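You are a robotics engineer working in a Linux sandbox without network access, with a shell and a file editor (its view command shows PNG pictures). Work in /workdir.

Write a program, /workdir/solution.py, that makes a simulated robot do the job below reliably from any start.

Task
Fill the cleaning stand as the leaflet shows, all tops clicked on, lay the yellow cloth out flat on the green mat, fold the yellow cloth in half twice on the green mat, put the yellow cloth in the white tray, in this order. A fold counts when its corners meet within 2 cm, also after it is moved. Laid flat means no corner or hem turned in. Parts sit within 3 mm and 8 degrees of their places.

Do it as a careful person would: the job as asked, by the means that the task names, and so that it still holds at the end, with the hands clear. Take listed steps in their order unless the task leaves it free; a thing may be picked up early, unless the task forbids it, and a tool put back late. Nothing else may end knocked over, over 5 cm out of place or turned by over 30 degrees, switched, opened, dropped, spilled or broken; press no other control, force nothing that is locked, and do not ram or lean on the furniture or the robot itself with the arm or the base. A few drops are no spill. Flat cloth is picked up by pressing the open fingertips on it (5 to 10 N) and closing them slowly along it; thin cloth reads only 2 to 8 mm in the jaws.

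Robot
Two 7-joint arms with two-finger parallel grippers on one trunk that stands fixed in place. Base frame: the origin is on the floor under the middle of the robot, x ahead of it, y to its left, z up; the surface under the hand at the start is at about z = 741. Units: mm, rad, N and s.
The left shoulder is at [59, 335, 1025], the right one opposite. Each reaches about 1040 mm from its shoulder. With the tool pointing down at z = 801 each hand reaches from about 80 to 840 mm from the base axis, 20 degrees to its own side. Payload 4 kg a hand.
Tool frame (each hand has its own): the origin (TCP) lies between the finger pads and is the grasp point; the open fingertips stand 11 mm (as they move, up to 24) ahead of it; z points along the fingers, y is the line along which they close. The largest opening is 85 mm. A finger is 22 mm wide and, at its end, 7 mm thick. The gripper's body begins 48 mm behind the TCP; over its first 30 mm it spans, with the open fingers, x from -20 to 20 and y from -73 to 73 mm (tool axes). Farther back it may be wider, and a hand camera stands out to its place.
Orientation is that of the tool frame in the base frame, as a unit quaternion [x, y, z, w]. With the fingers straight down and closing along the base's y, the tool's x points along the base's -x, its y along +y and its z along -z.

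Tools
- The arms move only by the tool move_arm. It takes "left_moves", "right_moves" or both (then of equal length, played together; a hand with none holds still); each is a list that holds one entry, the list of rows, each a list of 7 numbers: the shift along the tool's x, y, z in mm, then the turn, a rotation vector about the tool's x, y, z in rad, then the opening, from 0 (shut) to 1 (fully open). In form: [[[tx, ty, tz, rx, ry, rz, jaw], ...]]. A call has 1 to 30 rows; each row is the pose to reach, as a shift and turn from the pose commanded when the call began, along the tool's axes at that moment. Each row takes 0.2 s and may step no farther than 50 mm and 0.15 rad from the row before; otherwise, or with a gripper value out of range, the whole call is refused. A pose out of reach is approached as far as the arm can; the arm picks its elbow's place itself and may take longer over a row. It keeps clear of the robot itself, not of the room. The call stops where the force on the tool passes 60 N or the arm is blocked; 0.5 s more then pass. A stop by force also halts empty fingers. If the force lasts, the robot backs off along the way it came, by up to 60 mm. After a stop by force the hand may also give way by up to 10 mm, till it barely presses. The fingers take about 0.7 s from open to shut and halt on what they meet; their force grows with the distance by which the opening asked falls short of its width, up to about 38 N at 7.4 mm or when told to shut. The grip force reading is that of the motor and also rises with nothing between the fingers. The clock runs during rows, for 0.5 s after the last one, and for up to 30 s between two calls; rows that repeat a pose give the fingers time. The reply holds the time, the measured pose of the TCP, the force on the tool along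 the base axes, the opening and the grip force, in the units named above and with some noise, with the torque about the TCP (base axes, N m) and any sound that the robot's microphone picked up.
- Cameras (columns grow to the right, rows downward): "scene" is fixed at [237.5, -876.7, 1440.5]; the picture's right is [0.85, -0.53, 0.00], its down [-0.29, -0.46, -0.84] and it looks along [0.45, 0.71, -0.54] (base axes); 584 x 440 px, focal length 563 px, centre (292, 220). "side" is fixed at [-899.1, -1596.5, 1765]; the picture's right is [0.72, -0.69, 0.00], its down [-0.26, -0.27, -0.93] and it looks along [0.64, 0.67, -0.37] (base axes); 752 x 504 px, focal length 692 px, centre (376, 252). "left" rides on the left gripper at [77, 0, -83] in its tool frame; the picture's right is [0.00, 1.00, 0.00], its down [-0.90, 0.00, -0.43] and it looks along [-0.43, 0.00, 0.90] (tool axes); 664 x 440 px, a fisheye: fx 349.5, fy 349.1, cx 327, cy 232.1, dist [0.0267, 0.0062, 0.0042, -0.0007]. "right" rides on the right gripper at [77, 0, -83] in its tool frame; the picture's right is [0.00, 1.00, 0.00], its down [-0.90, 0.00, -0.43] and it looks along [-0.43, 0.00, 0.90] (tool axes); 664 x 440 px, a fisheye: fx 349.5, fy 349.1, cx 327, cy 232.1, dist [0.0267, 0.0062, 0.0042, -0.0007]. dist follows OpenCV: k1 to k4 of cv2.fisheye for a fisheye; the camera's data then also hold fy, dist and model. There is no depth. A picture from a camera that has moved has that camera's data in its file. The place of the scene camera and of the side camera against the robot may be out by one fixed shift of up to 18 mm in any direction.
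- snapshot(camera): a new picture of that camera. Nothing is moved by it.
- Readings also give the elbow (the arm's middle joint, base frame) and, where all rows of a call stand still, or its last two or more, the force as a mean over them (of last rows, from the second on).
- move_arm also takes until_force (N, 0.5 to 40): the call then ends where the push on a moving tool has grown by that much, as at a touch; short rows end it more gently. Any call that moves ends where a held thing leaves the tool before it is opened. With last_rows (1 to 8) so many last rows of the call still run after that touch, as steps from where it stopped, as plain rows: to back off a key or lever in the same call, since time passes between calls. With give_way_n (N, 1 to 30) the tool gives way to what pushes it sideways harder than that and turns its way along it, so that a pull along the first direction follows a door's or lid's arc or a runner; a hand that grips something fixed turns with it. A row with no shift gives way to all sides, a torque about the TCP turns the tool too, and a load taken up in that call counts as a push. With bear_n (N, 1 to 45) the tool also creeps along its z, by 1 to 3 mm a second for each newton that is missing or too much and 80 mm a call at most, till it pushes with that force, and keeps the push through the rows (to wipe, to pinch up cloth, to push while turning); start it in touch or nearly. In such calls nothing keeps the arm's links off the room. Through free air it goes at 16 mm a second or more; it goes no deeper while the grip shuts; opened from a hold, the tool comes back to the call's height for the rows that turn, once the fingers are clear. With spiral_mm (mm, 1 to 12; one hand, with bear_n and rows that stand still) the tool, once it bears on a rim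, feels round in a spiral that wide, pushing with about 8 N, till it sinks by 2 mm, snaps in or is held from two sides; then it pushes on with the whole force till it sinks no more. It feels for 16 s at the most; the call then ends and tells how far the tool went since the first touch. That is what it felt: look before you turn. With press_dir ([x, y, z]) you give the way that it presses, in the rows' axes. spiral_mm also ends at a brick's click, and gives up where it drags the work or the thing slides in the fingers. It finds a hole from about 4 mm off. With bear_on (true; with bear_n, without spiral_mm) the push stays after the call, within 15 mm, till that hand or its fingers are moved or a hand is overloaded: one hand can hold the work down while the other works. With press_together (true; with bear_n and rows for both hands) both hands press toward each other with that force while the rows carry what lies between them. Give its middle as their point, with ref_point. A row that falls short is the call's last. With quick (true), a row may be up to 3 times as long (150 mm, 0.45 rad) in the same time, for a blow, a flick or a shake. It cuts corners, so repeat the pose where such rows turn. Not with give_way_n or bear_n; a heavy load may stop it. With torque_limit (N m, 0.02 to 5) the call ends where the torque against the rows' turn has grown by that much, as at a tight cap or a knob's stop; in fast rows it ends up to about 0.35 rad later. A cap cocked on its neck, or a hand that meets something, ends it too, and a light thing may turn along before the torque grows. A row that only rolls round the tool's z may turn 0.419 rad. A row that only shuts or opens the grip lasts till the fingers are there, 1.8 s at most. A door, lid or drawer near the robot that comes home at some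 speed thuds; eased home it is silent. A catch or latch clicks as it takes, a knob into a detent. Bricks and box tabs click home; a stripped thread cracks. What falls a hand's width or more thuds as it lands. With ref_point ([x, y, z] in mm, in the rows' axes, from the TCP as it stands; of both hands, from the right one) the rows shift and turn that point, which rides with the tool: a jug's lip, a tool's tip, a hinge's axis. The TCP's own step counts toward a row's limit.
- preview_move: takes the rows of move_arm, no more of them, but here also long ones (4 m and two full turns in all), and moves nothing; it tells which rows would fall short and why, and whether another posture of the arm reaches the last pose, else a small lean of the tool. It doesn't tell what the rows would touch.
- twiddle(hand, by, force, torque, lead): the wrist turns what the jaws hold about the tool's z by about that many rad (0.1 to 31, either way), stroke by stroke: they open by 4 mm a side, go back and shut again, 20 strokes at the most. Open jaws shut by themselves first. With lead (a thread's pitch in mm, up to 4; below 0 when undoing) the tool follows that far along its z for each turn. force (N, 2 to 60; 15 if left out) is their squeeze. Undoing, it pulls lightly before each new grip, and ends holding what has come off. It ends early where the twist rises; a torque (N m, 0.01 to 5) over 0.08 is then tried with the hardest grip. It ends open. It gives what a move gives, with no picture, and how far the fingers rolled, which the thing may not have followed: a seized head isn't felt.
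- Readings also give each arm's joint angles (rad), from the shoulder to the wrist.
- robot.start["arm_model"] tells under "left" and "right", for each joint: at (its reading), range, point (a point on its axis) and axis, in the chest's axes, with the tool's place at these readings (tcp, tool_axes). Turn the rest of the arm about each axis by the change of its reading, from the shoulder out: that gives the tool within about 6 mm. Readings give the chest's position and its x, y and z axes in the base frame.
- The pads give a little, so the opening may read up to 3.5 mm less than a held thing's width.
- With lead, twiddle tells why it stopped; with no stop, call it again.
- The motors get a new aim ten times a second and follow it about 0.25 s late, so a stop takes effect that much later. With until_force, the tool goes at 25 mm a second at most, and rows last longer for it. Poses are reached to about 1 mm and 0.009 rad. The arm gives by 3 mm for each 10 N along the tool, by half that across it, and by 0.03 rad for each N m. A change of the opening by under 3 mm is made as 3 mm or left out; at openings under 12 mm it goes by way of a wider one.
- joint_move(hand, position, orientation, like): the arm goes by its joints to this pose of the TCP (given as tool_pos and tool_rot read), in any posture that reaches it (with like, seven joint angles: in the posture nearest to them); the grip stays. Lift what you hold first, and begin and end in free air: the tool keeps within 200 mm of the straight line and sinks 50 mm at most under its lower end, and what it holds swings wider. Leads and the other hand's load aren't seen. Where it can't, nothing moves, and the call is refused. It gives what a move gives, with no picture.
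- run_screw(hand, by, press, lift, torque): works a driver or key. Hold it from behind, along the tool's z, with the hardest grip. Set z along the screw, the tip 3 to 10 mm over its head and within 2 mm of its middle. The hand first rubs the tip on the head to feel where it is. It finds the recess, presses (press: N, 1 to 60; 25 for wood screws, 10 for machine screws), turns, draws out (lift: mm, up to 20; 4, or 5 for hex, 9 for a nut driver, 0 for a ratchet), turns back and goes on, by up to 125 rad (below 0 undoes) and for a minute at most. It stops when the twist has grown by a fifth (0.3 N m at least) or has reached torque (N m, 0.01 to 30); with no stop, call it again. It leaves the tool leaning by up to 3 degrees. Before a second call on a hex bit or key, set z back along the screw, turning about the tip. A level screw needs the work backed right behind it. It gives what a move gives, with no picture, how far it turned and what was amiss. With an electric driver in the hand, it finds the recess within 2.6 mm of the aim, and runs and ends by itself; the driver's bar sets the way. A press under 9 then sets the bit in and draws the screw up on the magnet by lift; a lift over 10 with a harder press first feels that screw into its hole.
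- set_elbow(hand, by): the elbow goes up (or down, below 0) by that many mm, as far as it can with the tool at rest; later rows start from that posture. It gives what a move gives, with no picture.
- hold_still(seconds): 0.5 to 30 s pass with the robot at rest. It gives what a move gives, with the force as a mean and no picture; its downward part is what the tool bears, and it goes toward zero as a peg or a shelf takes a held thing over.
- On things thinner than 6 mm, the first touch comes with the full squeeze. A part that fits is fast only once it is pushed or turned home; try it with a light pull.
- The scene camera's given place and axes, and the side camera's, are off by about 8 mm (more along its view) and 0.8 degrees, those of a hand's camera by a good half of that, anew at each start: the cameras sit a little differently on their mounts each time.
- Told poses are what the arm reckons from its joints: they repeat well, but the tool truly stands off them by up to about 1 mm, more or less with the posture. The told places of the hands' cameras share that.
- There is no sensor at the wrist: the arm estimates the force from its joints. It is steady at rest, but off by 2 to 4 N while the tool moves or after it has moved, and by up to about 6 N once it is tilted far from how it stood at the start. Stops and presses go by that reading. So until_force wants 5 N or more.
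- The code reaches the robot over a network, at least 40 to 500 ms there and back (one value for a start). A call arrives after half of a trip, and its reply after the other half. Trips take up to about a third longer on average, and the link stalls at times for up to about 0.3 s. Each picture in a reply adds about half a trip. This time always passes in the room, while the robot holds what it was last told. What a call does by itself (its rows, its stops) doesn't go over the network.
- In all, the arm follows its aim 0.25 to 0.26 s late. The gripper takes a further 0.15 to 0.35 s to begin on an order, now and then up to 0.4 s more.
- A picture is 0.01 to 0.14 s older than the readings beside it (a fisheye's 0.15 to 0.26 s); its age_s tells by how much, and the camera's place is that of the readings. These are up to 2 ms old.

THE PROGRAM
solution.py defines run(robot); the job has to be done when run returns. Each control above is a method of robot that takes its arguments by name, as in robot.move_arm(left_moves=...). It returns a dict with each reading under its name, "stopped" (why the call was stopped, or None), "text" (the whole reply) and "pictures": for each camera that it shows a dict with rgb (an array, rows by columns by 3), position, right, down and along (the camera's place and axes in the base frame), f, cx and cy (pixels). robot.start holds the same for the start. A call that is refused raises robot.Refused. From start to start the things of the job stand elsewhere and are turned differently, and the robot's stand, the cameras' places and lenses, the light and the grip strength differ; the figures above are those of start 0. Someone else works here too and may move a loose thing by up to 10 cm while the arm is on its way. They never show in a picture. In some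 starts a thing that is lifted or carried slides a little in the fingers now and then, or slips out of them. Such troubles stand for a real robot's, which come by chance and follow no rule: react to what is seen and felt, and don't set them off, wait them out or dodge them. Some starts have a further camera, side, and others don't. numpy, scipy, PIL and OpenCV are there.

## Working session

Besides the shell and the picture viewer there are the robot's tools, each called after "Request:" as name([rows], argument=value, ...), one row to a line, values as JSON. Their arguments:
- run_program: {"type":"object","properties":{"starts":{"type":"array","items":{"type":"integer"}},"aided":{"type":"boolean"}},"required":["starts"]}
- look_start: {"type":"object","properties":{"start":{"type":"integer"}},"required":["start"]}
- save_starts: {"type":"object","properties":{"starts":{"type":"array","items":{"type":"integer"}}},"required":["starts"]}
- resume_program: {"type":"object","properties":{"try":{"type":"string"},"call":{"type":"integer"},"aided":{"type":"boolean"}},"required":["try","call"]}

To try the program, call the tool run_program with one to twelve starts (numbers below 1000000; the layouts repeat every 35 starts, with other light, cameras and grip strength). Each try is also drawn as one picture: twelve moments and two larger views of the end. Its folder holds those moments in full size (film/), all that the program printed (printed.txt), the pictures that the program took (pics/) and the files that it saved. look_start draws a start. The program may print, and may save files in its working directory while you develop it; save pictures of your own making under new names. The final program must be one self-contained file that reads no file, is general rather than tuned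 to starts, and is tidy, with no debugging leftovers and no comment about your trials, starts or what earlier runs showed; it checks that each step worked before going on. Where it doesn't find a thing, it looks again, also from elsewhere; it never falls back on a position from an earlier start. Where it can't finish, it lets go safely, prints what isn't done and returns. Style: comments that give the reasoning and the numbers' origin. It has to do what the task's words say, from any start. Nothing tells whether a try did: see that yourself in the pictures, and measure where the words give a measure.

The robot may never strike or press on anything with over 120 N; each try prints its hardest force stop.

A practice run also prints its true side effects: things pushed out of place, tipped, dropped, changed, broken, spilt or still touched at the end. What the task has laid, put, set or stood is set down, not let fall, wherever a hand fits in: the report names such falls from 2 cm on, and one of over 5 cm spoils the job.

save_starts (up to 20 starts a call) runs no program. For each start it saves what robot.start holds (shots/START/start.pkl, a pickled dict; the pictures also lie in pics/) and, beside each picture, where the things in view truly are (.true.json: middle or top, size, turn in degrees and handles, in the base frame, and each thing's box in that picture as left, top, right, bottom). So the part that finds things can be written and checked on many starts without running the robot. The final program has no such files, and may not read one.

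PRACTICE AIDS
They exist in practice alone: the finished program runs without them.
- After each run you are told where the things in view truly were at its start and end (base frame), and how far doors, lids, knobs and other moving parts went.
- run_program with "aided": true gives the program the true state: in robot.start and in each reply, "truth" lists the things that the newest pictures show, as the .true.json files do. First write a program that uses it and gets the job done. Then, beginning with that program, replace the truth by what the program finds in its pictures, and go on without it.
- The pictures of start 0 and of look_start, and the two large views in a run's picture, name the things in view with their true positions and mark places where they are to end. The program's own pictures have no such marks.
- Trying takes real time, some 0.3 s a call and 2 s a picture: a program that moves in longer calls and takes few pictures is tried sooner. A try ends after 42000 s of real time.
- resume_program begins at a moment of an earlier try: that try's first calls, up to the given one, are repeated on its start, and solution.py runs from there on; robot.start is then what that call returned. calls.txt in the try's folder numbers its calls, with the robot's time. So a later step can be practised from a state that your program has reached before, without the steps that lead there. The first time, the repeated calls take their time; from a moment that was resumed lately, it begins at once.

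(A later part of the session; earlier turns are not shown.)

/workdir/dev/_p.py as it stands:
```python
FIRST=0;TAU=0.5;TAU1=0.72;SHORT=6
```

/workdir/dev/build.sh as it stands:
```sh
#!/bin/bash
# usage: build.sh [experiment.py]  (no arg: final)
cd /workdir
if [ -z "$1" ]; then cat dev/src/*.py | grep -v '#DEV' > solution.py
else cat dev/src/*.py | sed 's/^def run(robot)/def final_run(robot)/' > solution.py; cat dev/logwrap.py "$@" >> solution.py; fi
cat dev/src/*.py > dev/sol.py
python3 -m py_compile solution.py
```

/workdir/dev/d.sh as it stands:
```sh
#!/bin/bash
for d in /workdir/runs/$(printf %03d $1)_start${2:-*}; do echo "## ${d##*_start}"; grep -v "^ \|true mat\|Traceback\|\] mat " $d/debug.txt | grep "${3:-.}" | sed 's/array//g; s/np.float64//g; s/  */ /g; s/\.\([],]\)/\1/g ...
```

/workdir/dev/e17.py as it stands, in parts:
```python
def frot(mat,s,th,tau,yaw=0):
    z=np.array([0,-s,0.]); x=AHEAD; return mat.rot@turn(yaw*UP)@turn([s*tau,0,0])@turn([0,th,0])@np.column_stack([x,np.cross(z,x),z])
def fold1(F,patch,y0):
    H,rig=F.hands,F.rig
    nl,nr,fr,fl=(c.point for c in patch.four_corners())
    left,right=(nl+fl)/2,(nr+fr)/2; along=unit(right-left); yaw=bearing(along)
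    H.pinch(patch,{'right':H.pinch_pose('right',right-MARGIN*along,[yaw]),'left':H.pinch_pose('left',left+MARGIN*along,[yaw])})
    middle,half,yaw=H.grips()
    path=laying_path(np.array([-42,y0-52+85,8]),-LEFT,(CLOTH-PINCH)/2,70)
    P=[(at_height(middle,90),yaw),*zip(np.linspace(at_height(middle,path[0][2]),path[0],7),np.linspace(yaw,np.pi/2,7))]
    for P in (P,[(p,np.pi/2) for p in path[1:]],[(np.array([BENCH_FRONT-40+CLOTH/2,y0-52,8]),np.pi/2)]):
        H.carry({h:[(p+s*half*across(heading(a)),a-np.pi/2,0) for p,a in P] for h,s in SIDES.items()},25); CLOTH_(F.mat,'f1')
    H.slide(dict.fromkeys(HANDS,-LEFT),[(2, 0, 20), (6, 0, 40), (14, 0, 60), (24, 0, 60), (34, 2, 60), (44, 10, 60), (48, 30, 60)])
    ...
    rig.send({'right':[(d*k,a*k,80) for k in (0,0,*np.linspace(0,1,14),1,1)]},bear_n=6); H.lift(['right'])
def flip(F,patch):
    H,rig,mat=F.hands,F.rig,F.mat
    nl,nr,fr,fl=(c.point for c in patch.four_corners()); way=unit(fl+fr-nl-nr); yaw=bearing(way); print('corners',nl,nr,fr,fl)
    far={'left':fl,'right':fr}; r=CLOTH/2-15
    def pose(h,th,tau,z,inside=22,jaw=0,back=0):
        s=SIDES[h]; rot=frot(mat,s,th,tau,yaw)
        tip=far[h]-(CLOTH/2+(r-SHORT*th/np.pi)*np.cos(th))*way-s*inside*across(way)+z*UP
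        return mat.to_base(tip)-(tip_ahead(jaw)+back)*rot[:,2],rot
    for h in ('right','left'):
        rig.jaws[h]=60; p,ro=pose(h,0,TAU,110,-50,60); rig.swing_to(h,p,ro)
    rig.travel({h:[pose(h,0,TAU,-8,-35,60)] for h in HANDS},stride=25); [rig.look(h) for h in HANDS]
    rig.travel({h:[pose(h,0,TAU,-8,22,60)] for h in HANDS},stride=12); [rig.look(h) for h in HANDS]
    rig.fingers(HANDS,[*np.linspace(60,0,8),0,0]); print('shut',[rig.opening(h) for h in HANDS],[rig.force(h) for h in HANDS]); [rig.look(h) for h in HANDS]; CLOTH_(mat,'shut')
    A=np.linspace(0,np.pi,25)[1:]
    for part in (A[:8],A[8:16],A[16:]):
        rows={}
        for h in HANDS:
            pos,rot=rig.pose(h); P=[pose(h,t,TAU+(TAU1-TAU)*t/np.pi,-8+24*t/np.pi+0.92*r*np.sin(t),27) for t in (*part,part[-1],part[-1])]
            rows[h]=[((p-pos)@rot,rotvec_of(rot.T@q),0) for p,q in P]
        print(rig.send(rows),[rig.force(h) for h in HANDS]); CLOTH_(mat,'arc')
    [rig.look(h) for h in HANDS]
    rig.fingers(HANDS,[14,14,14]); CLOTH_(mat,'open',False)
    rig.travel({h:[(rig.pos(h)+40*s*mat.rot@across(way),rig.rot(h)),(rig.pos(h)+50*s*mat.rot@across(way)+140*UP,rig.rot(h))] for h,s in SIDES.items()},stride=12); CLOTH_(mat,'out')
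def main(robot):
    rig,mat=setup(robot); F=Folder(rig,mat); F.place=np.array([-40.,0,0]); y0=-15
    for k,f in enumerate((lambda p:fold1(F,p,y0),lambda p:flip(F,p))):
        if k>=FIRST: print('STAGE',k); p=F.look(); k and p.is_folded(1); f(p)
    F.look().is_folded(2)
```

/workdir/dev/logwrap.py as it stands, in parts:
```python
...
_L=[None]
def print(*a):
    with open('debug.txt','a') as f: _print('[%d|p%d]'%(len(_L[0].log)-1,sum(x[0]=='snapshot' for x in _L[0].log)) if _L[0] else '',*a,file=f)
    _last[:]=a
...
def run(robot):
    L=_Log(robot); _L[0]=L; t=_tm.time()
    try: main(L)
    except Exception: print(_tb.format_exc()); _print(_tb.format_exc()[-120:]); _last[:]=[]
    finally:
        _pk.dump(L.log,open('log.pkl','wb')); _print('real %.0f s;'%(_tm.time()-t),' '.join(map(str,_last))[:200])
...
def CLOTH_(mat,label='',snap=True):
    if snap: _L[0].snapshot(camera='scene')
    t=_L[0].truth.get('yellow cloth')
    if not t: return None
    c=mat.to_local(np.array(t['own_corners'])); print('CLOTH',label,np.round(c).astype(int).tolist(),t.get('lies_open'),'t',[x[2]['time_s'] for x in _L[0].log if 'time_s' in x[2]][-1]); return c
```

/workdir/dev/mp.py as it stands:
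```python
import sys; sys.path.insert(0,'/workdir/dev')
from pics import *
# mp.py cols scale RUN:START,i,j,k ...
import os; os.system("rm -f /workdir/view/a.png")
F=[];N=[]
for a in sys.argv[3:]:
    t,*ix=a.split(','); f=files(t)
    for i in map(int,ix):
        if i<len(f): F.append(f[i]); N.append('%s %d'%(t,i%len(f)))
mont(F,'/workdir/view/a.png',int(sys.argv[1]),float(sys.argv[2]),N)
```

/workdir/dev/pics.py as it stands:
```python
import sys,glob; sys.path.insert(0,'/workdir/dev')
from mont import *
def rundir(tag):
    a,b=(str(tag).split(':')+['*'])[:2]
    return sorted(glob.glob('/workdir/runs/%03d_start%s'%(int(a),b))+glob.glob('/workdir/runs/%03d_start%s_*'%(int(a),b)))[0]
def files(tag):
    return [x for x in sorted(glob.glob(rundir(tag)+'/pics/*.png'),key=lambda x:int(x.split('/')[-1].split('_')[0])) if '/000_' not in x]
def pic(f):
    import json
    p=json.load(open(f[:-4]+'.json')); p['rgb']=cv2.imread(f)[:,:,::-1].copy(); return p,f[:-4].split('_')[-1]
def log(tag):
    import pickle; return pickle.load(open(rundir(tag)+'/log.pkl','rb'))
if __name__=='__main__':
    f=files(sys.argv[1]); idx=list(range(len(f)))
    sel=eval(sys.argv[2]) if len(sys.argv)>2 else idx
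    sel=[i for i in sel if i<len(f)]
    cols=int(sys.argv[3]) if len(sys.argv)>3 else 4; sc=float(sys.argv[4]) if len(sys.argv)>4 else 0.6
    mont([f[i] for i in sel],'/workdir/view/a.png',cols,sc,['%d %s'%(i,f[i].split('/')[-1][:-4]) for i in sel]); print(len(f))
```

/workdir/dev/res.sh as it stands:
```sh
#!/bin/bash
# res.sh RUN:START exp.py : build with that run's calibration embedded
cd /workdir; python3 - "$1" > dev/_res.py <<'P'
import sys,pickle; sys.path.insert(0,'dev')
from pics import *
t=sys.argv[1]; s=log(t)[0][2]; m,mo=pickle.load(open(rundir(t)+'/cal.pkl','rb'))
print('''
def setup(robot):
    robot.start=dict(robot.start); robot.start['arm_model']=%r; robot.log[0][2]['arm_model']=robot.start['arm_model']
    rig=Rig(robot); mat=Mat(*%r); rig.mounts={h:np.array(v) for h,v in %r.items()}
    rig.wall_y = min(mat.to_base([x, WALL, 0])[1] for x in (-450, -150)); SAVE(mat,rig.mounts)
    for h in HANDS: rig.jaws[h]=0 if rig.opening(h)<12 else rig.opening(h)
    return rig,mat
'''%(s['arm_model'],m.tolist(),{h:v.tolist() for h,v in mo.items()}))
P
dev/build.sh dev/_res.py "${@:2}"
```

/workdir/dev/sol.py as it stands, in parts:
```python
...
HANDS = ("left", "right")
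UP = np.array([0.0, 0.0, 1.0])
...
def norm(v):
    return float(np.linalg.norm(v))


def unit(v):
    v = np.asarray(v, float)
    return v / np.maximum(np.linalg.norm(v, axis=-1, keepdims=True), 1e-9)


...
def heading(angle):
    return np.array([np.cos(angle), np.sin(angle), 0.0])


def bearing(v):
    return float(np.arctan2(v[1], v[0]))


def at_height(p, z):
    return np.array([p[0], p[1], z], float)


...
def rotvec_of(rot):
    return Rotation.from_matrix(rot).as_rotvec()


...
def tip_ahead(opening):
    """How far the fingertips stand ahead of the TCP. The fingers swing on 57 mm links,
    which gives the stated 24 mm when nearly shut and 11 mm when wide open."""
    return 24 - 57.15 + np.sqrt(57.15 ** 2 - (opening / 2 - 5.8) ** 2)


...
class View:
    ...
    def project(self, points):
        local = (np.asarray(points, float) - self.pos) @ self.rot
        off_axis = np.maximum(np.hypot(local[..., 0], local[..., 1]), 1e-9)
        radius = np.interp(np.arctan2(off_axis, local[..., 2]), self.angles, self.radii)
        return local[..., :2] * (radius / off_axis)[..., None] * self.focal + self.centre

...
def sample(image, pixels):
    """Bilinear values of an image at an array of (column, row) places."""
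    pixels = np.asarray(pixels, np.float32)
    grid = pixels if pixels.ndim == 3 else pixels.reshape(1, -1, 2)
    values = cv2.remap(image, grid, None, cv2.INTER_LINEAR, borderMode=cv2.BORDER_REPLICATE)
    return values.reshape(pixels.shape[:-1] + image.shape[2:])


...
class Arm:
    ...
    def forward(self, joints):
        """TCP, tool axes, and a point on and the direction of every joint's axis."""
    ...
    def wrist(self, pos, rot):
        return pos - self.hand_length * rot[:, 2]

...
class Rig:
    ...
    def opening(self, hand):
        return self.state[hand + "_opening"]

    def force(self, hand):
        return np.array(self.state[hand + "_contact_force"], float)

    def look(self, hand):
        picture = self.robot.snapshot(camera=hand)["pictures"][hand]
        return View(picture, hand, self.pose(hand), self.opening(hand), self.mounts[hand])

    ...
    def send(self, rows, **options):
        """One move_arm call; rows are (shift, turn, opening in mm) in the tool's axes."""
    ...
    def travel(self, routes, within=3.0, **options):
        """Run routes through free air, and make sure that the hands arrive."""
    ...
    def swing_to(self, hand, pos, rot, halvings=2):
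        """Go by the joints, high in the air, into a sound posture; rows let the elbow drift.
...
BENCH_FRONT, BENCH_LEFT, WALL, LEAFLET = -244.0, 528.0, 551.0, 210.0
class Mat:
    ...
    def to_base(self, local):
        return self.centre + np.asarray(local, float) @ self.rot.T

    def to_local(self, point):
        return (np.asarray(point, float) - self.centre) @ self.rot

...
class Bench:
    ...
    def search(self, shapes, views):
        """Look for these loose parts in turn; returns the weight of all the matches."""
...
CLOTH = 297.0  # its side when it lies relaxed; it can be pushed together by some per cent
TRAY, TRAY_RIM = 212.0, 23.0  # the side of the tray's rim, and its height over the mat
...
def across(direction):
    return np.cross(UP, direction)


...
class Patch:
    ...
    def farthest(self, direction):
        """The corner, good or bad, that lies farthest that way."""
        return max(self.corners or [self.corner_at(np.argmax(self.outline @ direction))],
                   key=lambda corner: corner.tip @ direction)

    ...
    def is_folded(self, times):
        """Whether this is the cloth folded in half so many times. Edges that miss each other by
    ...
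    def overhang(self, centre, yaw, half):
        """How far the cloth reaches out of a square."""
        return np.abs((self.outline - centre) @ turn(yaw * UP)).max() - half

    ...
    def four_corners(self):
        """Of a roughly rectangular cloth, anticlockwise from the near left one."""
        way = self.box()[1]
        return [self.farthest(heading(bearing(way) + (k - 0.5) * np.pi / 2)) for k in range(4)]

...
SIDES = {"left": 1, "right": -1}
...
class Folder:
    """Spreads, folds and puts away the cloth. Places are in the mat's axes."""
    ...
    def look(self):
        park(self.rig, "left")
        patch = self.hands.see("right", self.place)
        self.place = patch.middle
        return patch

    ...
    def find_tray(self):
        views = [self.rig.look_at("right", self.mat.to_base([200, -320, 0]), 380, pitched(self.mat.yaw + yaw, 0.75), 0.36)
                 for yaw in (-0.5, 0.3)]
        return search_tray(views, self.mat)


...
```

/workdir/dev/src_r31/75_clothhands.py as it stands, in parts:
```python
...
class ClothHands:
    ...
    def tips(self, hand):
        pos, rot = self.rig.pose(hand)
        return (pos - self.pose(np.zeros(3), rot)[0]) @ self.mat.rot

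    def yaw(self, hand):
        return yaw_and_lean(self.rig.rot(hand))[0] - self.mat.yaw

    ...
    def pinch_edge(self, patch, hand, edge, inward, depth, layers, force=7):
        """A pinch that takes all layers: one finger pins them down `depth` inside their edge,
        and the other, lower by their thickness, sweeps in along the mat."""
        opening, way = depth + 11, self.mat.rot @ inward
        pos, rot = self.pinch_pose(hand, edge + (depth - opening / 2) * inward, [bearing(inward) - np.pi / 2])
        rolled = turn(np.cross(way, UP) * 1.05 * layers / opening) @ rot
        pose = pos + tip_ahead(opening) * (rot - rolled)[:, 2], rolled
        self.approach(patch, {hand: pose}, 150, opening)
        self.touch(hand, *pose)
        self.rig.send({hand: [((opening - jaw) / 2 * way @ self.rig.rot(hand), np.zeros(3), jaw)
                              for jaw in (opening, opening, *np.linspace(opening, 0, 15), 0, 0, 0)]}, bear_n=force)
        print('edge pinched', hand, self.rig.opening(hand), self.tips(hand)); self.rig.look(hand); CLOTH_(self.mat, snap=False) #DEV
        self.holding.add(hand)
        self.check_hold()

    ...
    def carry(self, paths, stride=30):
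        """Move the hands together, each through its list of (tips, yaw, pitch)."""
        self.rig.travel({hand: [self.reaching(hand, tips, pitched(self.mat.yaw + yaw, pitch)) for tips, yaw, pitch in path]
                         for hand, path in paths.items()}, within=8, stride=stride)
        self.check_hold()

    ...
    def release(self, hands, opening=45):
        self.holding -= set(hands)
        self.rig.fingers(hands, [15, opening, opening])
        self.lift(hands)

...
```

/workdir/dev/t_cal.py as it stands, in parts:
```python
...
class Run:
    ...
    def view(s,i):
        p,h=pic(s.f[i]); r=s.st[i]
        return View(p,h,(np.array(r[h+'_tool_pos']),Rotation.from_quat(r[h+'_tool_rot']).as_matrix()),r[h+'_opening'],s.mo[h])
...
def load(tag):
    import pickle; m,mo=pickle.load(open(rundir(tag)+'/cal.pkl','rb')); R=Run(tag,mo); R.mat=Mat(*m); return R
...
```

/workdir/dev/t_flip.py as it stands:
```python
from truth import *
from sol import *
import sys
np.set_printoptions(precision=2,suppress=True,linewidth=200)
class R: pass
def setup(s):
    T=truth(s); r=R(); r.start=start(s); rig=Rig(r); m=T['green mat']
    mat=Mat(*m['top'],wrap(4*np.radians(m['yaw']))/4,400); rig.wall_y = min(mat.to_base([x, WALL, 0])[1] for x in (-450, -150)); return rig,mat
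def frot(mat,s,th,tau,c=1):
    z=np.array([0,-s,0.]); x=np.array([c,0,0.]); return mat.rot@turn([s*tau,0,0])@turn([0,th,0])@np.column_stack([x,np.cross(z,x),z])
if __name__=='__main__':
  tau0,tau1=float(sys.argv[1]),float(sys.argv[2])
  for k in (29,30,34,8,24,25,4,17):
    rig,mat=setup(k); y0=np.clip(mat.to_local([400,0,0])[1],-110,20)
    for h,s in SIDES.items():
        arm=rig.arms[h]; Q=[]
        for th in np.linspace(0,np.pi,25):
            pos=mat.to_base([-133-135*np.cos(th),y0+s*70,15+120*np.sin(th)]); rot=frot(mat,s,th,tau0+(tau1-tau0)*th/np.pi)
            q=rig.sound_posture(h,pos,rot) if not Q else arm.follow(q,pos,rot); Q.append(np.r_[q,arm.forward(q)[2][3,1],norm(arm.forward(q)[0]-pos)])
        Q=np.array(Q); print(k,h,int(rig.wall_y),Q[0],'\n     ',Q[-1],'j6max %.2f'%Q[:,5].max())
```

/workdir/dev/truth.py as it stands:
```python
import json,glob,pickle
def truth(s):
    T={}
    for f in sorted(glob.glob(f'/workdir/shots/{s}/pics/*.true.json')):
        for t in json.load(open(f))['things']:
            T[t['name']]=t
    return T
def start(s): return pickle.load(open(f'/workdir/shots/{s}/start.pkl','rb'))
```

```bash
cd /workdir && dev/d.sh 44 0 . 200 | tail -n +10
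```

```text
[21|p6] CLOTH f1 [[-189, 218, 41], [106, 221, 53], [112, 208, 52], [-186, 213, 42]] 0.11 t 684.6
[23|p7] CLOTH f1 [[-193, 152, 2], [104, 151, 2], [107, 149, 1], [-192, 149, 1]] 0.5 t 688.3
[25|p8] CLOTH f1 [[-277, 59, -28], [7, 66, 2], [12, 66, 1], [-275, 55, -29]] 0.48 t 690.9
[26|p8] slid (([-271, -115, 39]), ([1.4, 0.9, 1. ])) (([ -1, -115, 37]), ([ 0.7, -0.1, 0.5])) None
[29|p10] STAGE 1
[34|p11] patch True 0.45 box [268. 152] [150. 264. 150. 263] [0.5 0.4 0.4 0.5]
[34|p11] CLOTH [[-269, 59, -34], [7, 66, 2], [11, 65, 1], [-265, 53, -37]] 0.48 t 707.9
[34|p11] folded? 1 [ 3.19 -28.83] 0.9860438513784089 0 0.5480549456985392
[34|p11] corners [-251.58 61.6 0. ] [-248.68 -88.19 0. ] [ 15. -82.96 0. ] [10.96 67.01 0. ]
[45|p15] shut [3.2, 2.4] [([-0.4, 0. , 2.4]), ([ 1. , -1.5, 1.6])]
[48|p18] CLOTH shut [[-273, 43, -6], [4, 65, 2], [8, 64, 1], [-262, 26, -20]] 0.5 t 750.4
[49|p18] None [([ 0.9, -2.9, 1.2]), ([0.3, 4.6, 0. ])]
[50|p19] CLOTH arc [[-203, 43, 113], [1, 66, 2], [6, 64, 1], [-206, 28, 95]] 0.38 t 754.0
[51|p19] None [([-1. , -4. , 2.7]), ([0. , 2.9, 1.9])]
[52|p20] CLOTH arc [[-75, 47, 118], [1, 66, 2], [5, 64, 1], [-80, 30, 102]] 0.25 t 757.1
[53|p20] None [([ 0.2, -2.7, -0.6]), ([0.7, 2.5, 1.6])]
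[54|p21] CLOTH arc [[-12, 48, 23], [1, 66, 2], [5, 64, 1], [-21, 28, 13]] 0.25 t 760.1
[57|p23] CLOTH open [[8, 58, 22], [1, 66, 2], [5, 64, 1], [-14, 26, 24]] 0.26 t 762.5
[59|p24] CLOTH out [[15, 60, 9], [1, 66, 2], [5, 64, 1], [-12, 28, 23]] 0.26 t 766.8
[64|p25] patch True 0.26 box [155. 155] [155. 132. 148. 148] [0.4 0.6 1.1 0.9]
[64|p25] CLOTH [[15, 60, 9], [1, 66, 2], [5, 64, 1], [-12, 28, 23]] 0.26 t 783.9
[64|p25] folded? 2 [6.29 6.74] 0.943287741330308 1088 1.0782743949136218
```

```bash
cd /workdir && python3 dev/mp.py 3 0.66 44:0,11,13,15,12,14,16,21,22,24
```

```text
(no output)
```

View /workdir/view/a.png

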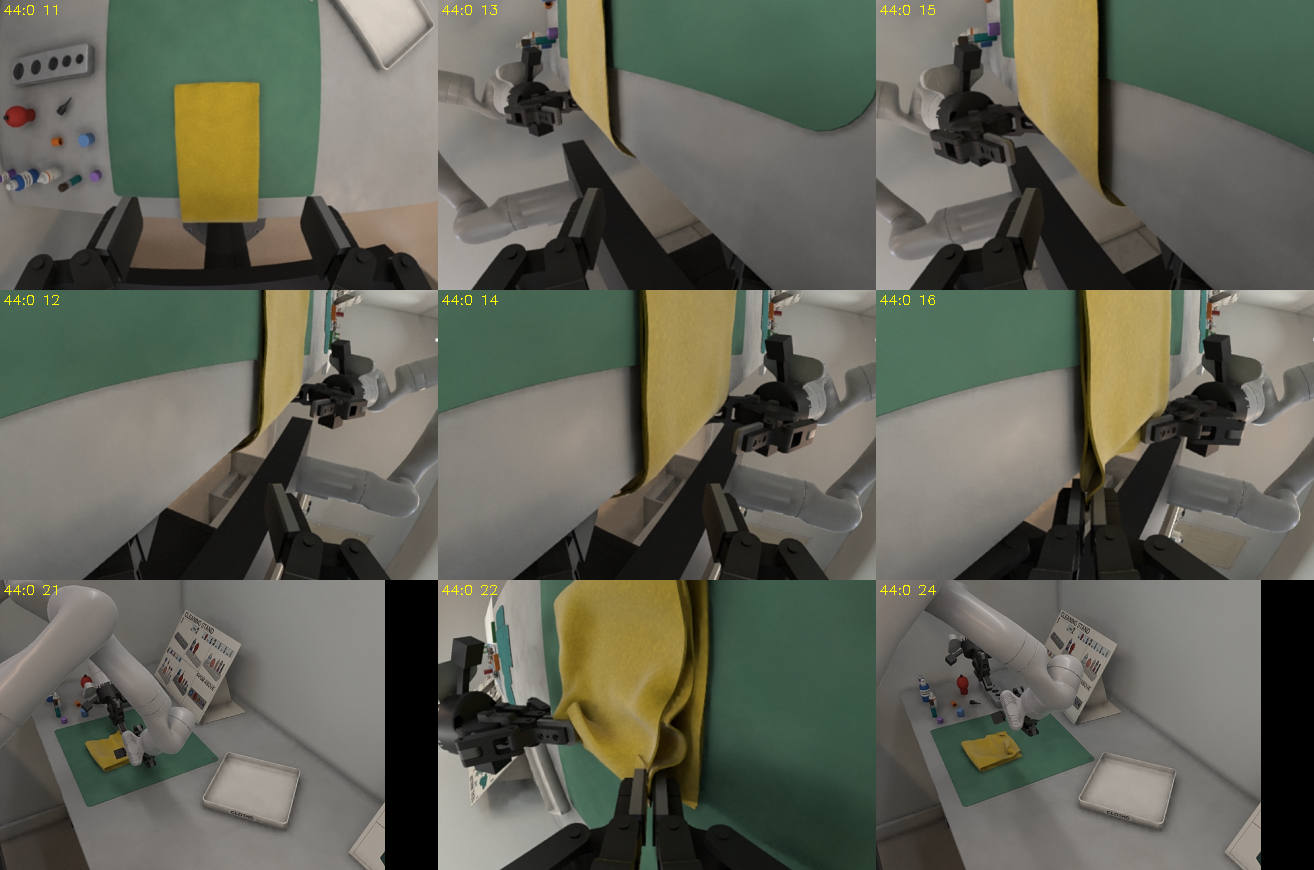

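```bash
cd /workdir && python3 - <<'E'
s=open('dev/e17.py').read()
s=s.replace("BENCH_FRONT-40+CLOTH/2","BENCH_FRONT-OVER+CLOTH/2")
a=s.index("def flip"); b=s.index("def main")
s=s[:a]+'''def flip(F,patch):
    H,rig,mat=F.hands,F.rig,F.mat
    nl,nr,fr,fl=(c.point for c in patch.four_corners()); way=unit(fl+fr-nl-nr); yaw=bearing(way); print('corners',nl,nr,fr,fl)
    far={'left':fl,'right':fr}
    first={h:c-way*(c[0]-BENCH_FRONT+23)/way[0] for h,c in far.items()}
    last={h:c-way*(CLOTH-norm(c-first[h])) for h,c in far.items()}; print(first,last)
    def pose(h,share,th,tau,z,inside=22,jaw=0):
        s=SIDES[h]; rot=frot(mat,s,th,tau,yaw*share); down=-rot[:,1]*np.sign(rot[2,1])
        tip=first[h]+share*(last[h]-first[h])-s*inside*across(way)+z*UP
        return mat.to_base(tip)-tip_ahead(jaw)*rot[:,2]-jaw/2*down,rot
    def play(L):
        rows={}
        for h in HANDS:
            pos,rot=rig.pose(h); rows[h]=[((p-pos)@rot,rotvec_of(rot.T@q),a[-1]) for a in (*L,L[-1],L[-1]) for p,q in [pose(h,*a)]]
        print(rig.send(rows),[rig.force(h) for h in HANDS],[rig.opening(h) for h in HANDS])
    for h in ('right','left'):
        rig.jaws[h]=60; p,ro=pose(h,0,0,TAU,90,-50,60); rig.swing_to(h,p,ro)
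    rig.travel({h:[pose(h,0,0,TAU,-40,-35,60)] for h in HANDS},stride=25); [rig.look(h) for h in HANDS]
    rig.travel({h:[pose(h,0,0,TAU,-40,22,60)] for h in HANDS},stride=12); [rig.look(h) for h in HANDS]
    play([(0,0,TAU,-8-32*j/60,22,j) for j in np.linspace(54,0,10)]); [rig.look(h) for h in HANDS]; CLOTH_(mat,'shut')
    A=np.linspace(0,np.pi,25)[1:]
    for part in (A[:12],A[12:]):
        play([((1-np.cos(t))/2,t,TAU+(TAU1-TAU)*t/np.pi-0.25*np.sin(t),-8+24*t/np.pi+105*np.sin(t),25,0) for t in part]); CLOTH_(mat,'arc')
    [rig.look(h) for h in HANDS]
    play([(1,np.pi,TAU1,16,25,14)]); CLOTH_(mat,'open',False)
    play([(1,np.pi,TAU1,16,i,14) for i in np.linspace(20,-15,6)]+[(1,np.pi,TAU1,z,-20,14) for z in (40,80,120,160)]); CLOTH_(mat,'out')
'''+s[b:]
open('dev/e17.py','w').write(s)
E
echo "FIRST=0;TAU=0.48;TAU1=0.72;OVER=27" > dev/_p.py; dev/res.sh 22:0 dev/_p.py dev/e17.py
```

```text
(no output)
```

Request:
resume_program(try="022_start0", call=238, aided=true)

```text
start 0: the program ran to its end; ended at 767 s after 62 calls; force stops 0; side effects: none; picture: runs/045_start0/film.png
truly, at the start (base frame, mm): screen spray bottle middle [447.0, 433.0, 783.0], turned -11.0 degrees; dust blower bulb middle [584.0, 410.0, 780.0], turned -148.0 degrees; glue remover bottle middle [454.0, 357.0, 773.0], turned -65.0 degrees; swab tube middle [455.0, 510.0, 776.0], turned -33.0 degrees; lens brush middle [438.0, 301.0, 774.0], turned -79.0 degrees; spray cap middle [518.0, 258.0, 752.0], turned 13.0 degrees; blower nozzle middle [590.0, 303.0, 747.0], turned -52.0 degrees; dropper cap middle [519.0, 337.0, 748.0], turned -89.0 degrees; swab cap middle [444.0, 252.0, 748.0], turned 75.0 degrees; yellow cloth middle [495.0, -374.0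, 758.0], its own corners [[580.0, -338.0, 740.0], [553.0, -418.0, 740.0], [424.0, -395.0, 740.0], [416.0, -272.0, 740.0]], 29% lying open; green mat top [586.0, 11.0, 741.0], turned -93.0 degrees; tray top [771.0, -354.0, 743.0], turned -55.0 degrees; cleaning stand middle [675.0, 336.0, 754.0], turned -93.0 degrees
truly, at the end (base frame, mm): screen spray bottle middle [447.0, 433.0, 783.0], turned -11.0 degrees; dust blower bulb middle [584.0, 410.0, 780.0], turned -148.0 degrees; glue remover bottle middle [454.0, 357.0, 773.0], turned -65.0 degrees; swab tube middle [455.0, 510.0, 776.0], turned -33.0 degrees; lens brush middle [438.0, 301.0, 774.0], turned -79.0 degrees; spray cap middle [518.0, 258.0, 752.0], turned 13.0 degrees; blower nozzle middle [590.0, 303.0, 747.0], turned -52.0 degrees; dropper cap middle [519.0, 337.0, 748.0], turned -89.0 degrees; swab cap middle [444.0, 252.0, 748.0], turned 75.0 degrees; yellow cloth middle [543.0, 7.0, 746.0], its own corners [[626.0, 65.0, 742.0], [608.0, 75.0, 743.0], [612.0, 73.0, 742.0], [624.0, 68.0, 746.0]], 26% lying open; green mat top [586.0, 11.0, 741.0], turned -93.0 degrees; tray top [771.0, -354.0, 743.0], turned -55.0 degrees
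real 191 s; folded? 2 [2.5 7.5] 0.9656674955119076 0 0.7233682396555948
```

```bash
cd /workdir && dev/d.sh 45 0 . 200 | tail -n +12; python3 dev/mp.py 3 0.66 45:0,14,15,16,17,21,24
```

```text
[25|p8] CLOTH f1 [[-272, 61, -15], [20, 67, 2], [25, 65, 1], [-270, 59, -16]] 0.49 t 690.8
[26|p8] slid (([-256, -114, 38]), ([0.3, 0.5, 1. ])) (([ 11, -115, 38]), ([ 0.2, -0.1, 0.4])) None
[29|p10] STAGE 1
[34|p11] patch True 0.49 box [288. 152] [147. 288. 149. 287] [0.9 0.9 0.3 0.5]
[34|p11] CLOTH [[-271, 60, -16], [21, 66, 2], [25, 64, 1], [-268, 58, -18]] 0.51 t 707.7
[34|p11] folded? 1 [ 3.12 -9.03] 0.9842065384273596 0 0.9336687809570695
[34|p11] corners [-262.01 60.96 0. ] [-260.67 -85.98 0. ] [ 27. -82. 0] [24.93 66.97 0. ]
[34|p11] {'left': ([-267. , 61.9, 0. ]), 'right': ([-267. , -87.11, 0. ])} {'left': ([19.91, 66.88, 0. ]), 'right': ([ 24.04, -82.05, 0. ])}
[45|p15] None [([-1.6, -3.4, 5.9]), ([0.8, 2.4, 0.6])] [2.8, 2.4]
[48|p18] CLOTH shut [[-276, 55, 4], [16, 66, 2], [22, 64, 1], [-274, 55, 3]] 0.5 t 735.4
[49|p18] None [([-1.1, -6.9, 0.4]), ([ 3. , 7.1, -1.6])] [2.4, 2.4]
[50|p19] CLOTH arc [[-123, 55, 122], [16, 66, 2], [22, 64, 1], [-124, 53, 122]] 0.29 t 739.8
[51|p19] None [([ 1.2, -5.7, 0.2]), ([1.7, 7. , 1. ])] [2.8, 2.4]
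[52|p20] CLOTH arc [[26, 60, 30], [17, 65, 3], [22, 64, 1], [29, 58, 29]] 0.25 t 743.5
[55|p22] None [([0.9, 1.3, 0.9]), ([ 1. , -0.2, 0.1])] [13.6, 14.4]
[55|p22] CLOTH open [[33, 52, 25], [18, 65, 3], [22, 64, 1], [30, 52, 29]] 0.26 t 745.5
[56|p22] None [([0.2, 0.5, 0.1]), ([ 2.1, -0.7, 1.5])] [13.6, 14.4]
[57|p23] CLOTH out [[36, 57, 1], [18, 66, 2], [22, 64, 1], [34, 60, 5]] 0.26 t 748.6
[62|p24] patch True 0.26 box [151. 156] [158. 149. 151. 150] [0.7 0.6 0.5 0.7]
[62|p24] CLOTH [[36, 57, 1], [18, 66, 2], [22, 64, 1], [34, 60, 5]] 0.26 t 766.7
[62|p24] folded? 2 [2.5 7.5] 0.9656674955119076 0 0.7233682396555948
```

View /workdir/view/a.png

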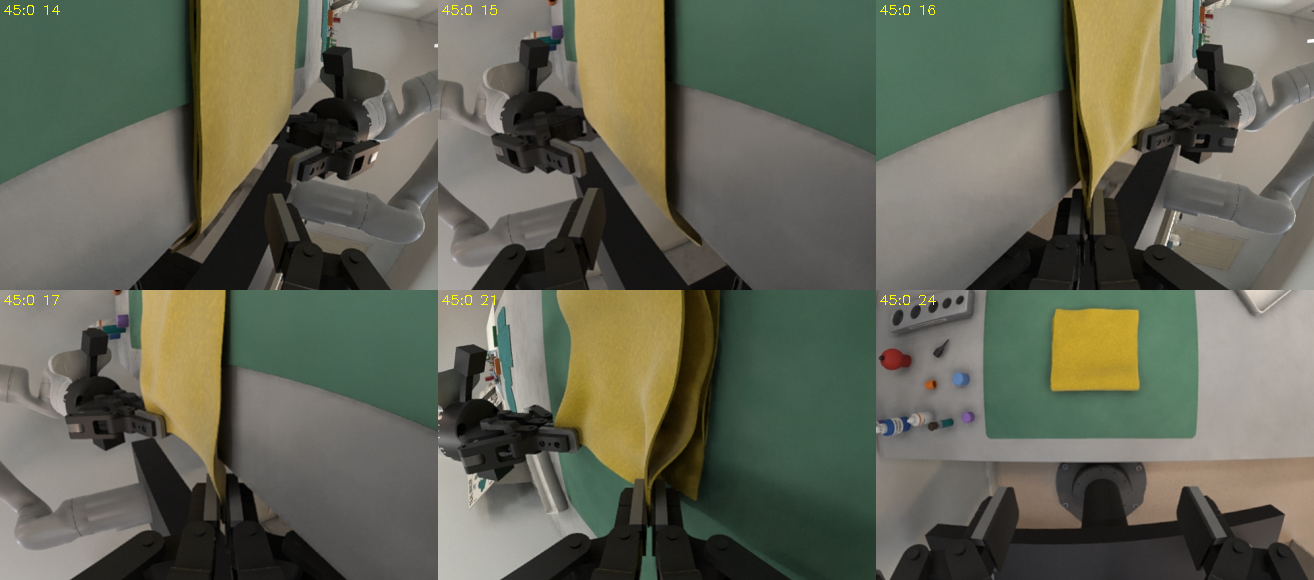

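```bash
cd /workdir
cat > dev/e18.py <<'E'

def main(robot):
    rig,mat=setup(robot); F=Folder(rig,mat); H=F.hands; F.place=np.array([-40.,0,0])
    patch=F.look(); centre,yaw=F.find_tray()
    corner=patch.farthest(heading(-0.75*np.pi)); way=unit(corner.point-patch.middle)
    H.pinch_edge(patch,'right',corner.point,-way,32,3.5,9)
    L=135; a0=at_height(H.tips('right'),0)-L*way; y0=H.yaw('right')-bearing(way)
    last=min((yaw+np.pi/4+k*np.pi/2 for k in range(-2,1)),key=lambda a:abs(a-bearing(centre-a0)))
    a1=centre-(L-75)*heading(last); mid=bearing(a1-a0); print('plan',a0,a1,np.degrees([bearing(way),mid,last]))
    P=[(a0,a,20) for a in np.linspace(bearing(way),mid,5)[1:]]+[(a,mid,z) for a,z in zip(np.linspace(a0,a1,8)[1:],[45,50,50,50,50,50,45])]+[(a1,a,42) for a in np.linspace(mid,last,4)[1:]]
    for k,(a,h,z) in enumerate(P):
        H.carry({'right':[(a+L*heading(h)+z*UP,h+y0,0)]},stride=15); rig.look('right'); c=mat.to_local(np.array(_L[0].truth['yellow cloth']['own_corners'])); t=H.tips('right')
        print('tow',t.round(),'aim %.0f is %.0f len %.0f spread %.0f'%(np.degrees(h),np.degrees(bearing(t-c.mean(0))),norm(t-c.mean(0)),max(norm(p-q) for p in c for q in c)),c.mean(0).round())
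        if k in (6,8,10): CLOTH_(mat)
    H.carry({'right':[(a+L*heading(h)+20*UP,h+y0,0)]},stride=15); H.release(['right'],30)
    F.place=centre; p=F.look(); p.is_folded(2); print('overhang',p.overhang(centre,yaw,TRAY/2)); CLOTH_(mat)
E
python3 - <<'E'
s=open('/workdir/dev/src/75_clothhands.py').read()
s=s.replace("[bearing(inward) - np.pi / 2])\n        rolled","[bearing(inward) - np.pi / 2, bearing(inward) + np.pi / 2])\n        rolled")
open('/workdir/dev/src/75_clothhands.py','w').write(s)
E
dev/res.sh 22:0 dev/e18.py
```

```text
(no output)
```

Request:
resume_program(try="045_start0", call=300, aided=true)

```text
start 0: the program ran to its end; ended at 852 s after 59 calls; force stops 0; side effects: none; picture: runs/046_start0/film.png
truly, at the start (base frame, mm): screen spray bottle middle [447.0, 433.0, 783.0], turned -11.0 degrees; dust blower bulb middle [584.0, 410.0, 780.0], turned -148.0 degrees; glue remover bottle middle [454.0, 357.0, 773.0], turned -65.0 degrees; swab tube middle [455.0, 510.0, 776.0], turned -33.0 degrees; lens brush middle [438.0, 301.0, 774.0], turned -79.0 degrees; spray cap middle [518.0, 258.0, 752.0], turned 13.0 degrees; blower nozzle middle [590.0, 303.0, 747.0], turned -52.0 degrees; dropper cap middle [519.0, 337.0, 748.0], turned -89.0 degrees; swab cap middle [444.0, 252.0, 748.0], turned 75.0 degrees; yellow cloth middle [495.0, -374.0, 758.0], its own corners [[580.0, -338.0, 740.0], [553.0, -418.0, 740.0], [424.0, -395.0, 740.0], [416.0, -272.0, 740.0]], 29% lying open; green mat top [586.0, 11.0, 741.0], turned -93.0 degrees; tray top [771.0, -354.0, 743.0], turned -55.0 degrees; cleaning stand middle [675.0, 336.0, 754.0], turned -93.0 degrees
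truly, at the end (base frame, mm): screen spray bottle middle [447.0, 433.0, 783.0], turned -11.0 degrees; dust blower bulb middle [584.0, 410.0, 780.0], turned -148.0 degrees; glue remover bottle middle [454.0, 357.0, 773.0], turned -65.0 degrees; swab tube middle [455.0, 510.0, 776.0], turned -33.0 degrees; lens brush middle [438.0, 301.0, 774.0], turned -79.0 degrees; spray cap middle [518.0, 258.0, 752.0], turned 13.0 degrees; blower nozzle middle [590.0, 303.0, 747.0], turned -52.0 degrees; dropper cap middle [519.0, 337.0, 748.0], turned -89.0 degrees; swab cap middle [444.0, 252.0, 748.0], turned 75.0 degrees; yellow cloth middle [750.0, -370.0, 747.0], its own corners [[770.0, -273.0, 745.0], [752.0, -274.0, 746.0], [753.0, -273.0, 744.0], [765.0, -272.0, 749.0]], 26% lying open; green mat top [586.0, 11.0, 741.0], turned -93.0 degrees; tray top [771.0, -354.0, 743.0], turned -55.0 degrees; white tray middle [771.0, -354.0, 752.0], turned -55.0 degrees
truly, parts that move: teal mailer left inner wall turns from 90 (shut) to 0 (open) degrees: 0 at the start, 0 to 0 on the way, 0 at the end; teal mailer left wall top turns from 90 (shut) to 0 (open) degrees: 0 at the start, 0 to 0 on the way, 0 at the end; teal mailer left back ear turns from 90 (shut) to 0 (open) degrees: 0 at the start, 0 to 0 on the way, 0 at the end; teal mailer left lid wing turns from 90 (shut) to 0 (open) degrees: 0 at the start, 0 to 0 on the way, 0 at the end
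real 225 s; CLOTH  [[200, -272, 4], [182, -274, 5], [183, -273, 3], [195, -271, 8]] 0.26 t 850.8
```

```bash
cd /workdir && dev/d.sh 46 0 . 160; tail -2 runs/045_start0/calls.txt
```

```text
## 0
[5|p1] patch True 0.26 box [153. 156] [158. 149. 151. 151] [0.8 0.5 0.5 0.9]
[5|p1] CLOTH [[36, 57, 1], [18, 66, 2], [22, 64, 1], [34, 60, 5]] 0.26 t 771.8
[11|p3] tray (np.float32(0.9716354), ([ 204.5, -354. , 0. ]), (0.674601836602553)) [ 769.64 -355.38 740.67] 35.239772940553856
[15|p4] still 1.790035587188612 281
[17|p4] felt right [-108.6 -79.67 0.3 ] pitch -0.00
[18|p4] edge pinched right 4.8 [-93.05 -65.3 2.45]
[19|p5] CLOTH [[33, 56, 1], [16, 66, 2], [21, 65, 1], [30, 59, 4]] 0.25 t 809.4
[19|p5] plan [-0.77 33.23 0. ] [ 211.13 -294.37 0. ] [-133.12 -57.1 -96.35]
[21|p6] tow [-57. -89. 14] aim -114 is -113 len 169 spread 20 [ 9. 66. 2]
[23|p7] tow [ -13. -101. 20] aim -95 is -91 len 167 spread 20 [-11. 66. 2]
[25|p8] tow [ 32. -98. 20] aim -76 is -69 len 168 spread 20 [-29. 57. 2]
[27|p9] tow [ 73. -80. 20] aim -57 is -47 len 170 spread 20 [-42. 43. 2]
[29|p10] tow [ 103. -127. 45] aim -57 is -45 len 173 spread 19 [-17. -9. 2]
[31|p11] tow [ 133. -174. 49] aim -57 is -44 len 172 spread 20 [ 14. -59. 2]
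[33|p12] tow [ 164. -220. 50] aim -57 is -43 len 172 spread 19 [ 43. -106. 2]
[34|p13] CLOTH [[48, -98, 1], [38, -115, 2], [39, -111, 1], [46, -100, 4]] 0.23 t 824.3
[36|p14] tow [ 193. -268. 51] aim -57 is -41 len 175 spread 19 [ 67. -157. 2]
[38|p15] tow [ 224. -314. 50] aim -57 is -42 len 176 spread 19 [ 99. -200. 1]
[39|p16] CLOTH [[105, -192, 1], [95, -209, 0], [96, -205, -1], [101, -194, 3]] 0.24 t 828.7
[41|p17] tow [ 254. -361. 50] aim -57 is -42 len 153 spread 19 [ 142. -258. 38]
[43|p18] tow [ 285. -407. 45] aim -57 is -43 len 172 spread 18 [ 163. -292. 5]
[44|p19] CLOTH [[170, -285, 4], [159, -299, 5], [157, -297, 3], [166, -287, 7]] 0.24 t 833.2
[46|p20] tow [ 257. -422. 42] aim -70 is -57 len 165 spread 19 [ 169. -287. 5]
[48|p21] tow [ 227. -428. 43] aim -83 is -72 len 162 spread 19 [ 178. -279. 5]
[50|p22] tow [ 196. -428. 41] aim -96 is -88 len 161 spread 18 [ 190. -272. 5]
[58|p23] patch True 0.26 box [156. 154] [151. 147. 150. 153] [0.4 0.5 0.3 1.1]
[58|p23] CLOTH [[200, -272, 4], [182, -274, 5], [183, -273, 3], [195, -271, 8]] 0.26 t 850.8
[58|p23] folded? 2 [5.68 7.09] 0.9616421902746658 0 1.1336067049868228
[58|p23] overhang 1.0094917152979974
[59|p24] CLOTH [[200, -272, 4], [182, -274, 5], [183, -273, 3], [195, -271, 8]] 0.26 t 850.8
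299 766.7 s move_arm
300 766.9 s snapshot
```

```bash
cd /workdir && python3 dev/mp.py 3 0.6 46:0,5,9,15,17,22,23
```

```text
(no output)
```

View /workdir/view/a.png

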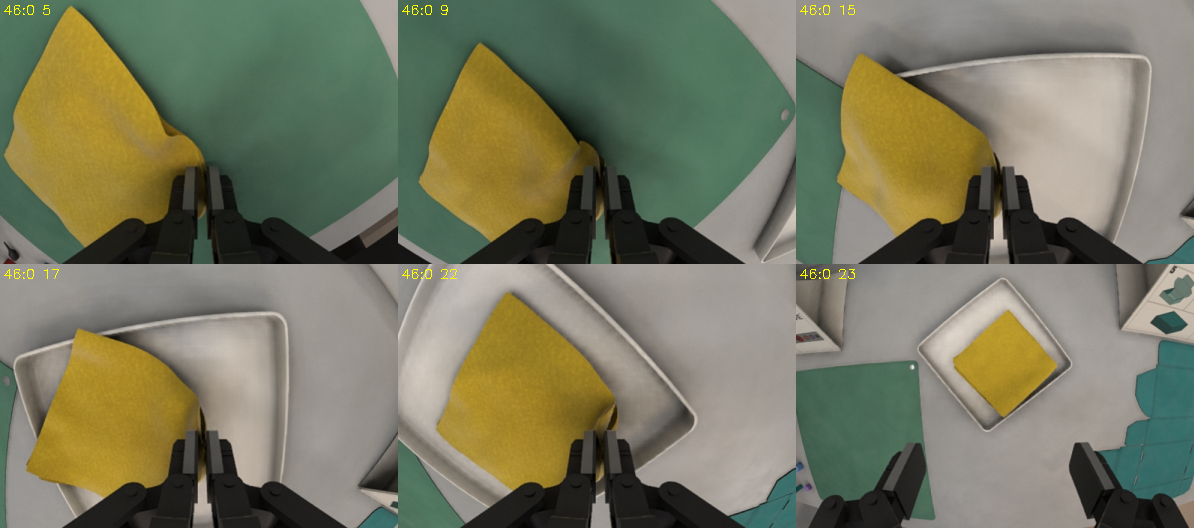

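```bash
cd /workdir; cd dev; cat > t_edge.py <<'E'
from t_cal import *
import re
for s in (1,2,3,4,5,10,11,17,24,25,0,19,21,27,28):
    try: R=load('31:%d'%s)
    except Exception: continue
    L=open(rundir('31:%d'%s)+'/debug.txt').read().split('\n'); ix=[int(re.search(r'p(\d+)',l)[1])-1 for l in L if ' patch ' in l][2:6]; out=[]
    for i in ix:
        V=R.view(i); x,y=np.meshgrid(np.arange(-275,-215,.5),np.arange(-60,60,2)); g=R.mat.to_base(np.dstack([x,y,0*x-2]))
        im=sample(V.colour,V.project(g)); d=np.linalg.norm(np.diff(im,axis=1),axis=2); out.append(float(x[0,np.argmax(ndimage.gaussian_filter1d(np.median(d,axis=0),1.5))]+.25))
    print(s,out)
E
python3 t_edge.py; cat > t_flip2.py <<'E'
from t_flip import *
for k in range(35):
    rig,mat=setup(k); o=[]
    for y0 in (-100,-60,-15,30):
        d=[]
        for h,s in SIDES.items():
            arm=rig.arms[h]; rot=frot(mat,s,0,0.46); pos=mat.to_base([-267,y0+s*53,-8])-24*rot[:,2]; d.append(norm(arm.wrist(pos,rot)-arm.shoulder))
        o.append(np.round(d).astype(int).tolist())
    if np.min(o)<275: print(k,o)
q=np.array([0,1,0,2.53,0,1,0.]); p=arm.forward(q)[2]; print(norm(p[5]-p[1]))
E
python3 t_flip2.py; sed -n 1,80p src/60_fitter.py
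```

```text
1 [-244.25, -245.25, -245.25, -244.75]
2 [-244.25, -244.75, -244.75, -244.25]
3 [-244.25, -244.25, -244.75, -244.75]
5 [-243.25, -243.75, -243.25, -244.25]
10 [-244.25, -244.75, -244.75, -244.75]
11 [-245.25, -244.75, -245.25, -244.75]
17 [-244.25, -244.25, -243.25, -243.75]
24 [-244.75, -244.25, -244.25, -244.25]
25 [-244.75, -244.25, -244.25, -244.75]
21 [-243.25, -243.25, -243.75, -243.25]
6 [[284, 345], [272, 330], [266, 320], [267, 315]]
8 [[320, 252], [331, 260], [348, 276], [371, 298]]
29 [[320, 271], [314, 259], [314, 252], [321, 254]]
30 [[282, 314], [273, 301], [269, 293], [273, 291]]
34 [[267, 322], [266, 317], [272, 317], [285, 323]]
243.58696309175102

# ---------------------------------------------------------------- filling the stand

# A quarter turn of a part between two grips is split unevenly: leaning by 35 degrees with
# the camera underneath, or by 55 with it on top, the hand stays 25 mm off the bench.
TIPPING = (np.radians(55), np.radians(-35))
FINGER_GAPS = (7.0, 3.5)  # on each side of a part while the fingers pass it: usual, and in a tight spot
HIGH = 210.0  # a height of the TCP from which the arm can swing freely over the filled stand


class Fitter:
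    """Fills the stand with the left hand. A held part is kept in the tool's frame."""

    hand = "left"

    def __init__(self, rig, bench):
        self.rig, self.bench, self.mat = rig, bench, bench.mat
        self.arm = rig.arms[self.hand]
        self.held, self.unclicked = None, set()

    def in_hand(self):
        return self.held and self.held.carried(TOOL_FRAME, self.rig.pose(self.hand))

    def rise(self, height):
        """Go straight up until the TCP is at least that high above the bench."""
        pos, rot = self.rig.pose(self.hand)
        heights = [z for z in (self.mat.z + min(height, 160), self.mat.z + height) if z > pos[2] + 5]
        if heights:
            self.rig.travel({self.hand: [(self.arm.within_reach(at_height(pos, z), rot) if z > self.mat.z + 160
                                          else at_height(pos, z), rot) for z in heights]}, within=8)

    def survey(self, attempt=0):
        """Look at the left half of the bench from several sides, and differently each time."""
        self.rise(HIGH)
        views = []
        for x, y, yaw, pitch in ((-70, 320, -0.3, 0.25), (-50, 290, -1.57, 0.1), (-50, 340, -1.4, -0.35),
                                 (-70, 330, -2.2, -0.15), (-60, 60, -1.2, 0.1), (60, 150, -2.0, -0.2))[:6 if attempt else 4]:
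            target = self.mat.to_base([x, y, 0] + 30 * np.sign(attempt) * heading(2.4 * attempt))
            views.append(self.rig.look_at(self.hand, target, 360, pitched(self.mat.yaw + yaw, pitch)))
        self.bench.survey(views)

    def swing_over(self, pos, rot):
        self.rise(HIGH)
        off_wall = self.mat.rot[:, 1] * min(WALL - 130 - self.mat.to_local(pos)[1], 0)
        self.rig.swing_to(self.hand, at_height(pos + off_wall, self.mat.z + HIGH), rot)

    def way_across(self, pos, rot):
        """Up, across and down to a pose, as low as clears everything: less far to fall."""
        start, cloud, opening = self.rig.pose(self.hand), self.bench.cloud(), self.rig.opening(self.hand)
        shares = np.linspace(0, 1, 12 + int(norm(pos - start[0]) / 20))
        for z in max(start[0][2], pos[2]) + np.arange(0, 170, 10):
            ends = (at_height(start[0], z), start[1]), (at_height(pos, z), rot)
            # No height helps against the wall, so the need is no more than the wall leaves.
            if all(self.bench.clearance(pose, opening, cloud, self.held)
                   >= min(10, self.bench.clearance(pose, opening, cloud[:0]))
                   and not (self.held and self.held.carried(TOOL_FRAME, pose).lowest() < self.mat.z + 10)
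                   for pose in (self.arm.between(*ends, share) for share in shares)):
                break
        way = [self.arm.between(*ends, share) for share in np.linspace(0, 1, 6)[1:-1]]
        way = [(p + self.mat.rot[:, 1] * min(self.bench.wall_gap((p, r), opening) - 25, 0), r) for p, r in way]
        # The arm cuts corners unless it pauses at them.
        return [ends[0], ends[0], *way, ends[1], ends[1], (pos, rot)]

    def cross(self, pos, rot):
        route = {self.hand: self.way_across(pos, rot)}
        if not self.rig.spares_wall(self.rig.steps(route, 45.0)[self.hand], margin=25):
            self.swing_over(pos, rot)
            route = {self.hand: self.way_across(pos, rot)}
        self.rig.travel(route)

    def grip_pose(self, part, yaw, pitch, roll):
        shape = part.shape
        rot = turn(part.axis * roll) @ pitched(yaw, pitch)
        tipping = pitch in TIPPING
        if tipping:  # less deep, so that the pads' corners clear the bench after the turn too
            reach = shape.grip + 3
            tips = part.at(reach if rot[:, 2] @ part.axis < 0 else shape.height - reach)
        else:
            tips = part.at(shape.grip) if part.upright else part.at(shape.grip + 6) + 8 * rot[:, 2]
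        lowest = tips[2] - 11 * abs(rot[2, 0]) - (shape.radius + 14) * abs(rot[2, 1])
```

```bash
cd /workdir/dev; python3 - <<'E'
import re,glob,subprocess
args=[]
for d in sorted(glob.glob('../runs/031_start*')):
    L=open(d+'/debug.txt').read().split('\n'); ix=[]; arm=False
    for l in L:
        if '] shut left' in l: arm=True
        if ' patch ' in l and arm: ix.append(int(re.search(r'p(\d+)',l)[1])); arm=False
    if ix: args.append('31:%s,%s'%(d.split('start')[1],','.join(str(i-1) for i in ix[:3])))
print(args); subprocess.run(['python3','top.py','5','280',*args])
E
```

```text
['31:1,25,48,65', '31:10,24,43,66', '31:11,25,68,94', '31:17,24,81,101', '31:2,26', '31:21,26', '31:24,24,48', '31:25,24,48,66', '31:3,25', '31:5,26,53']
```

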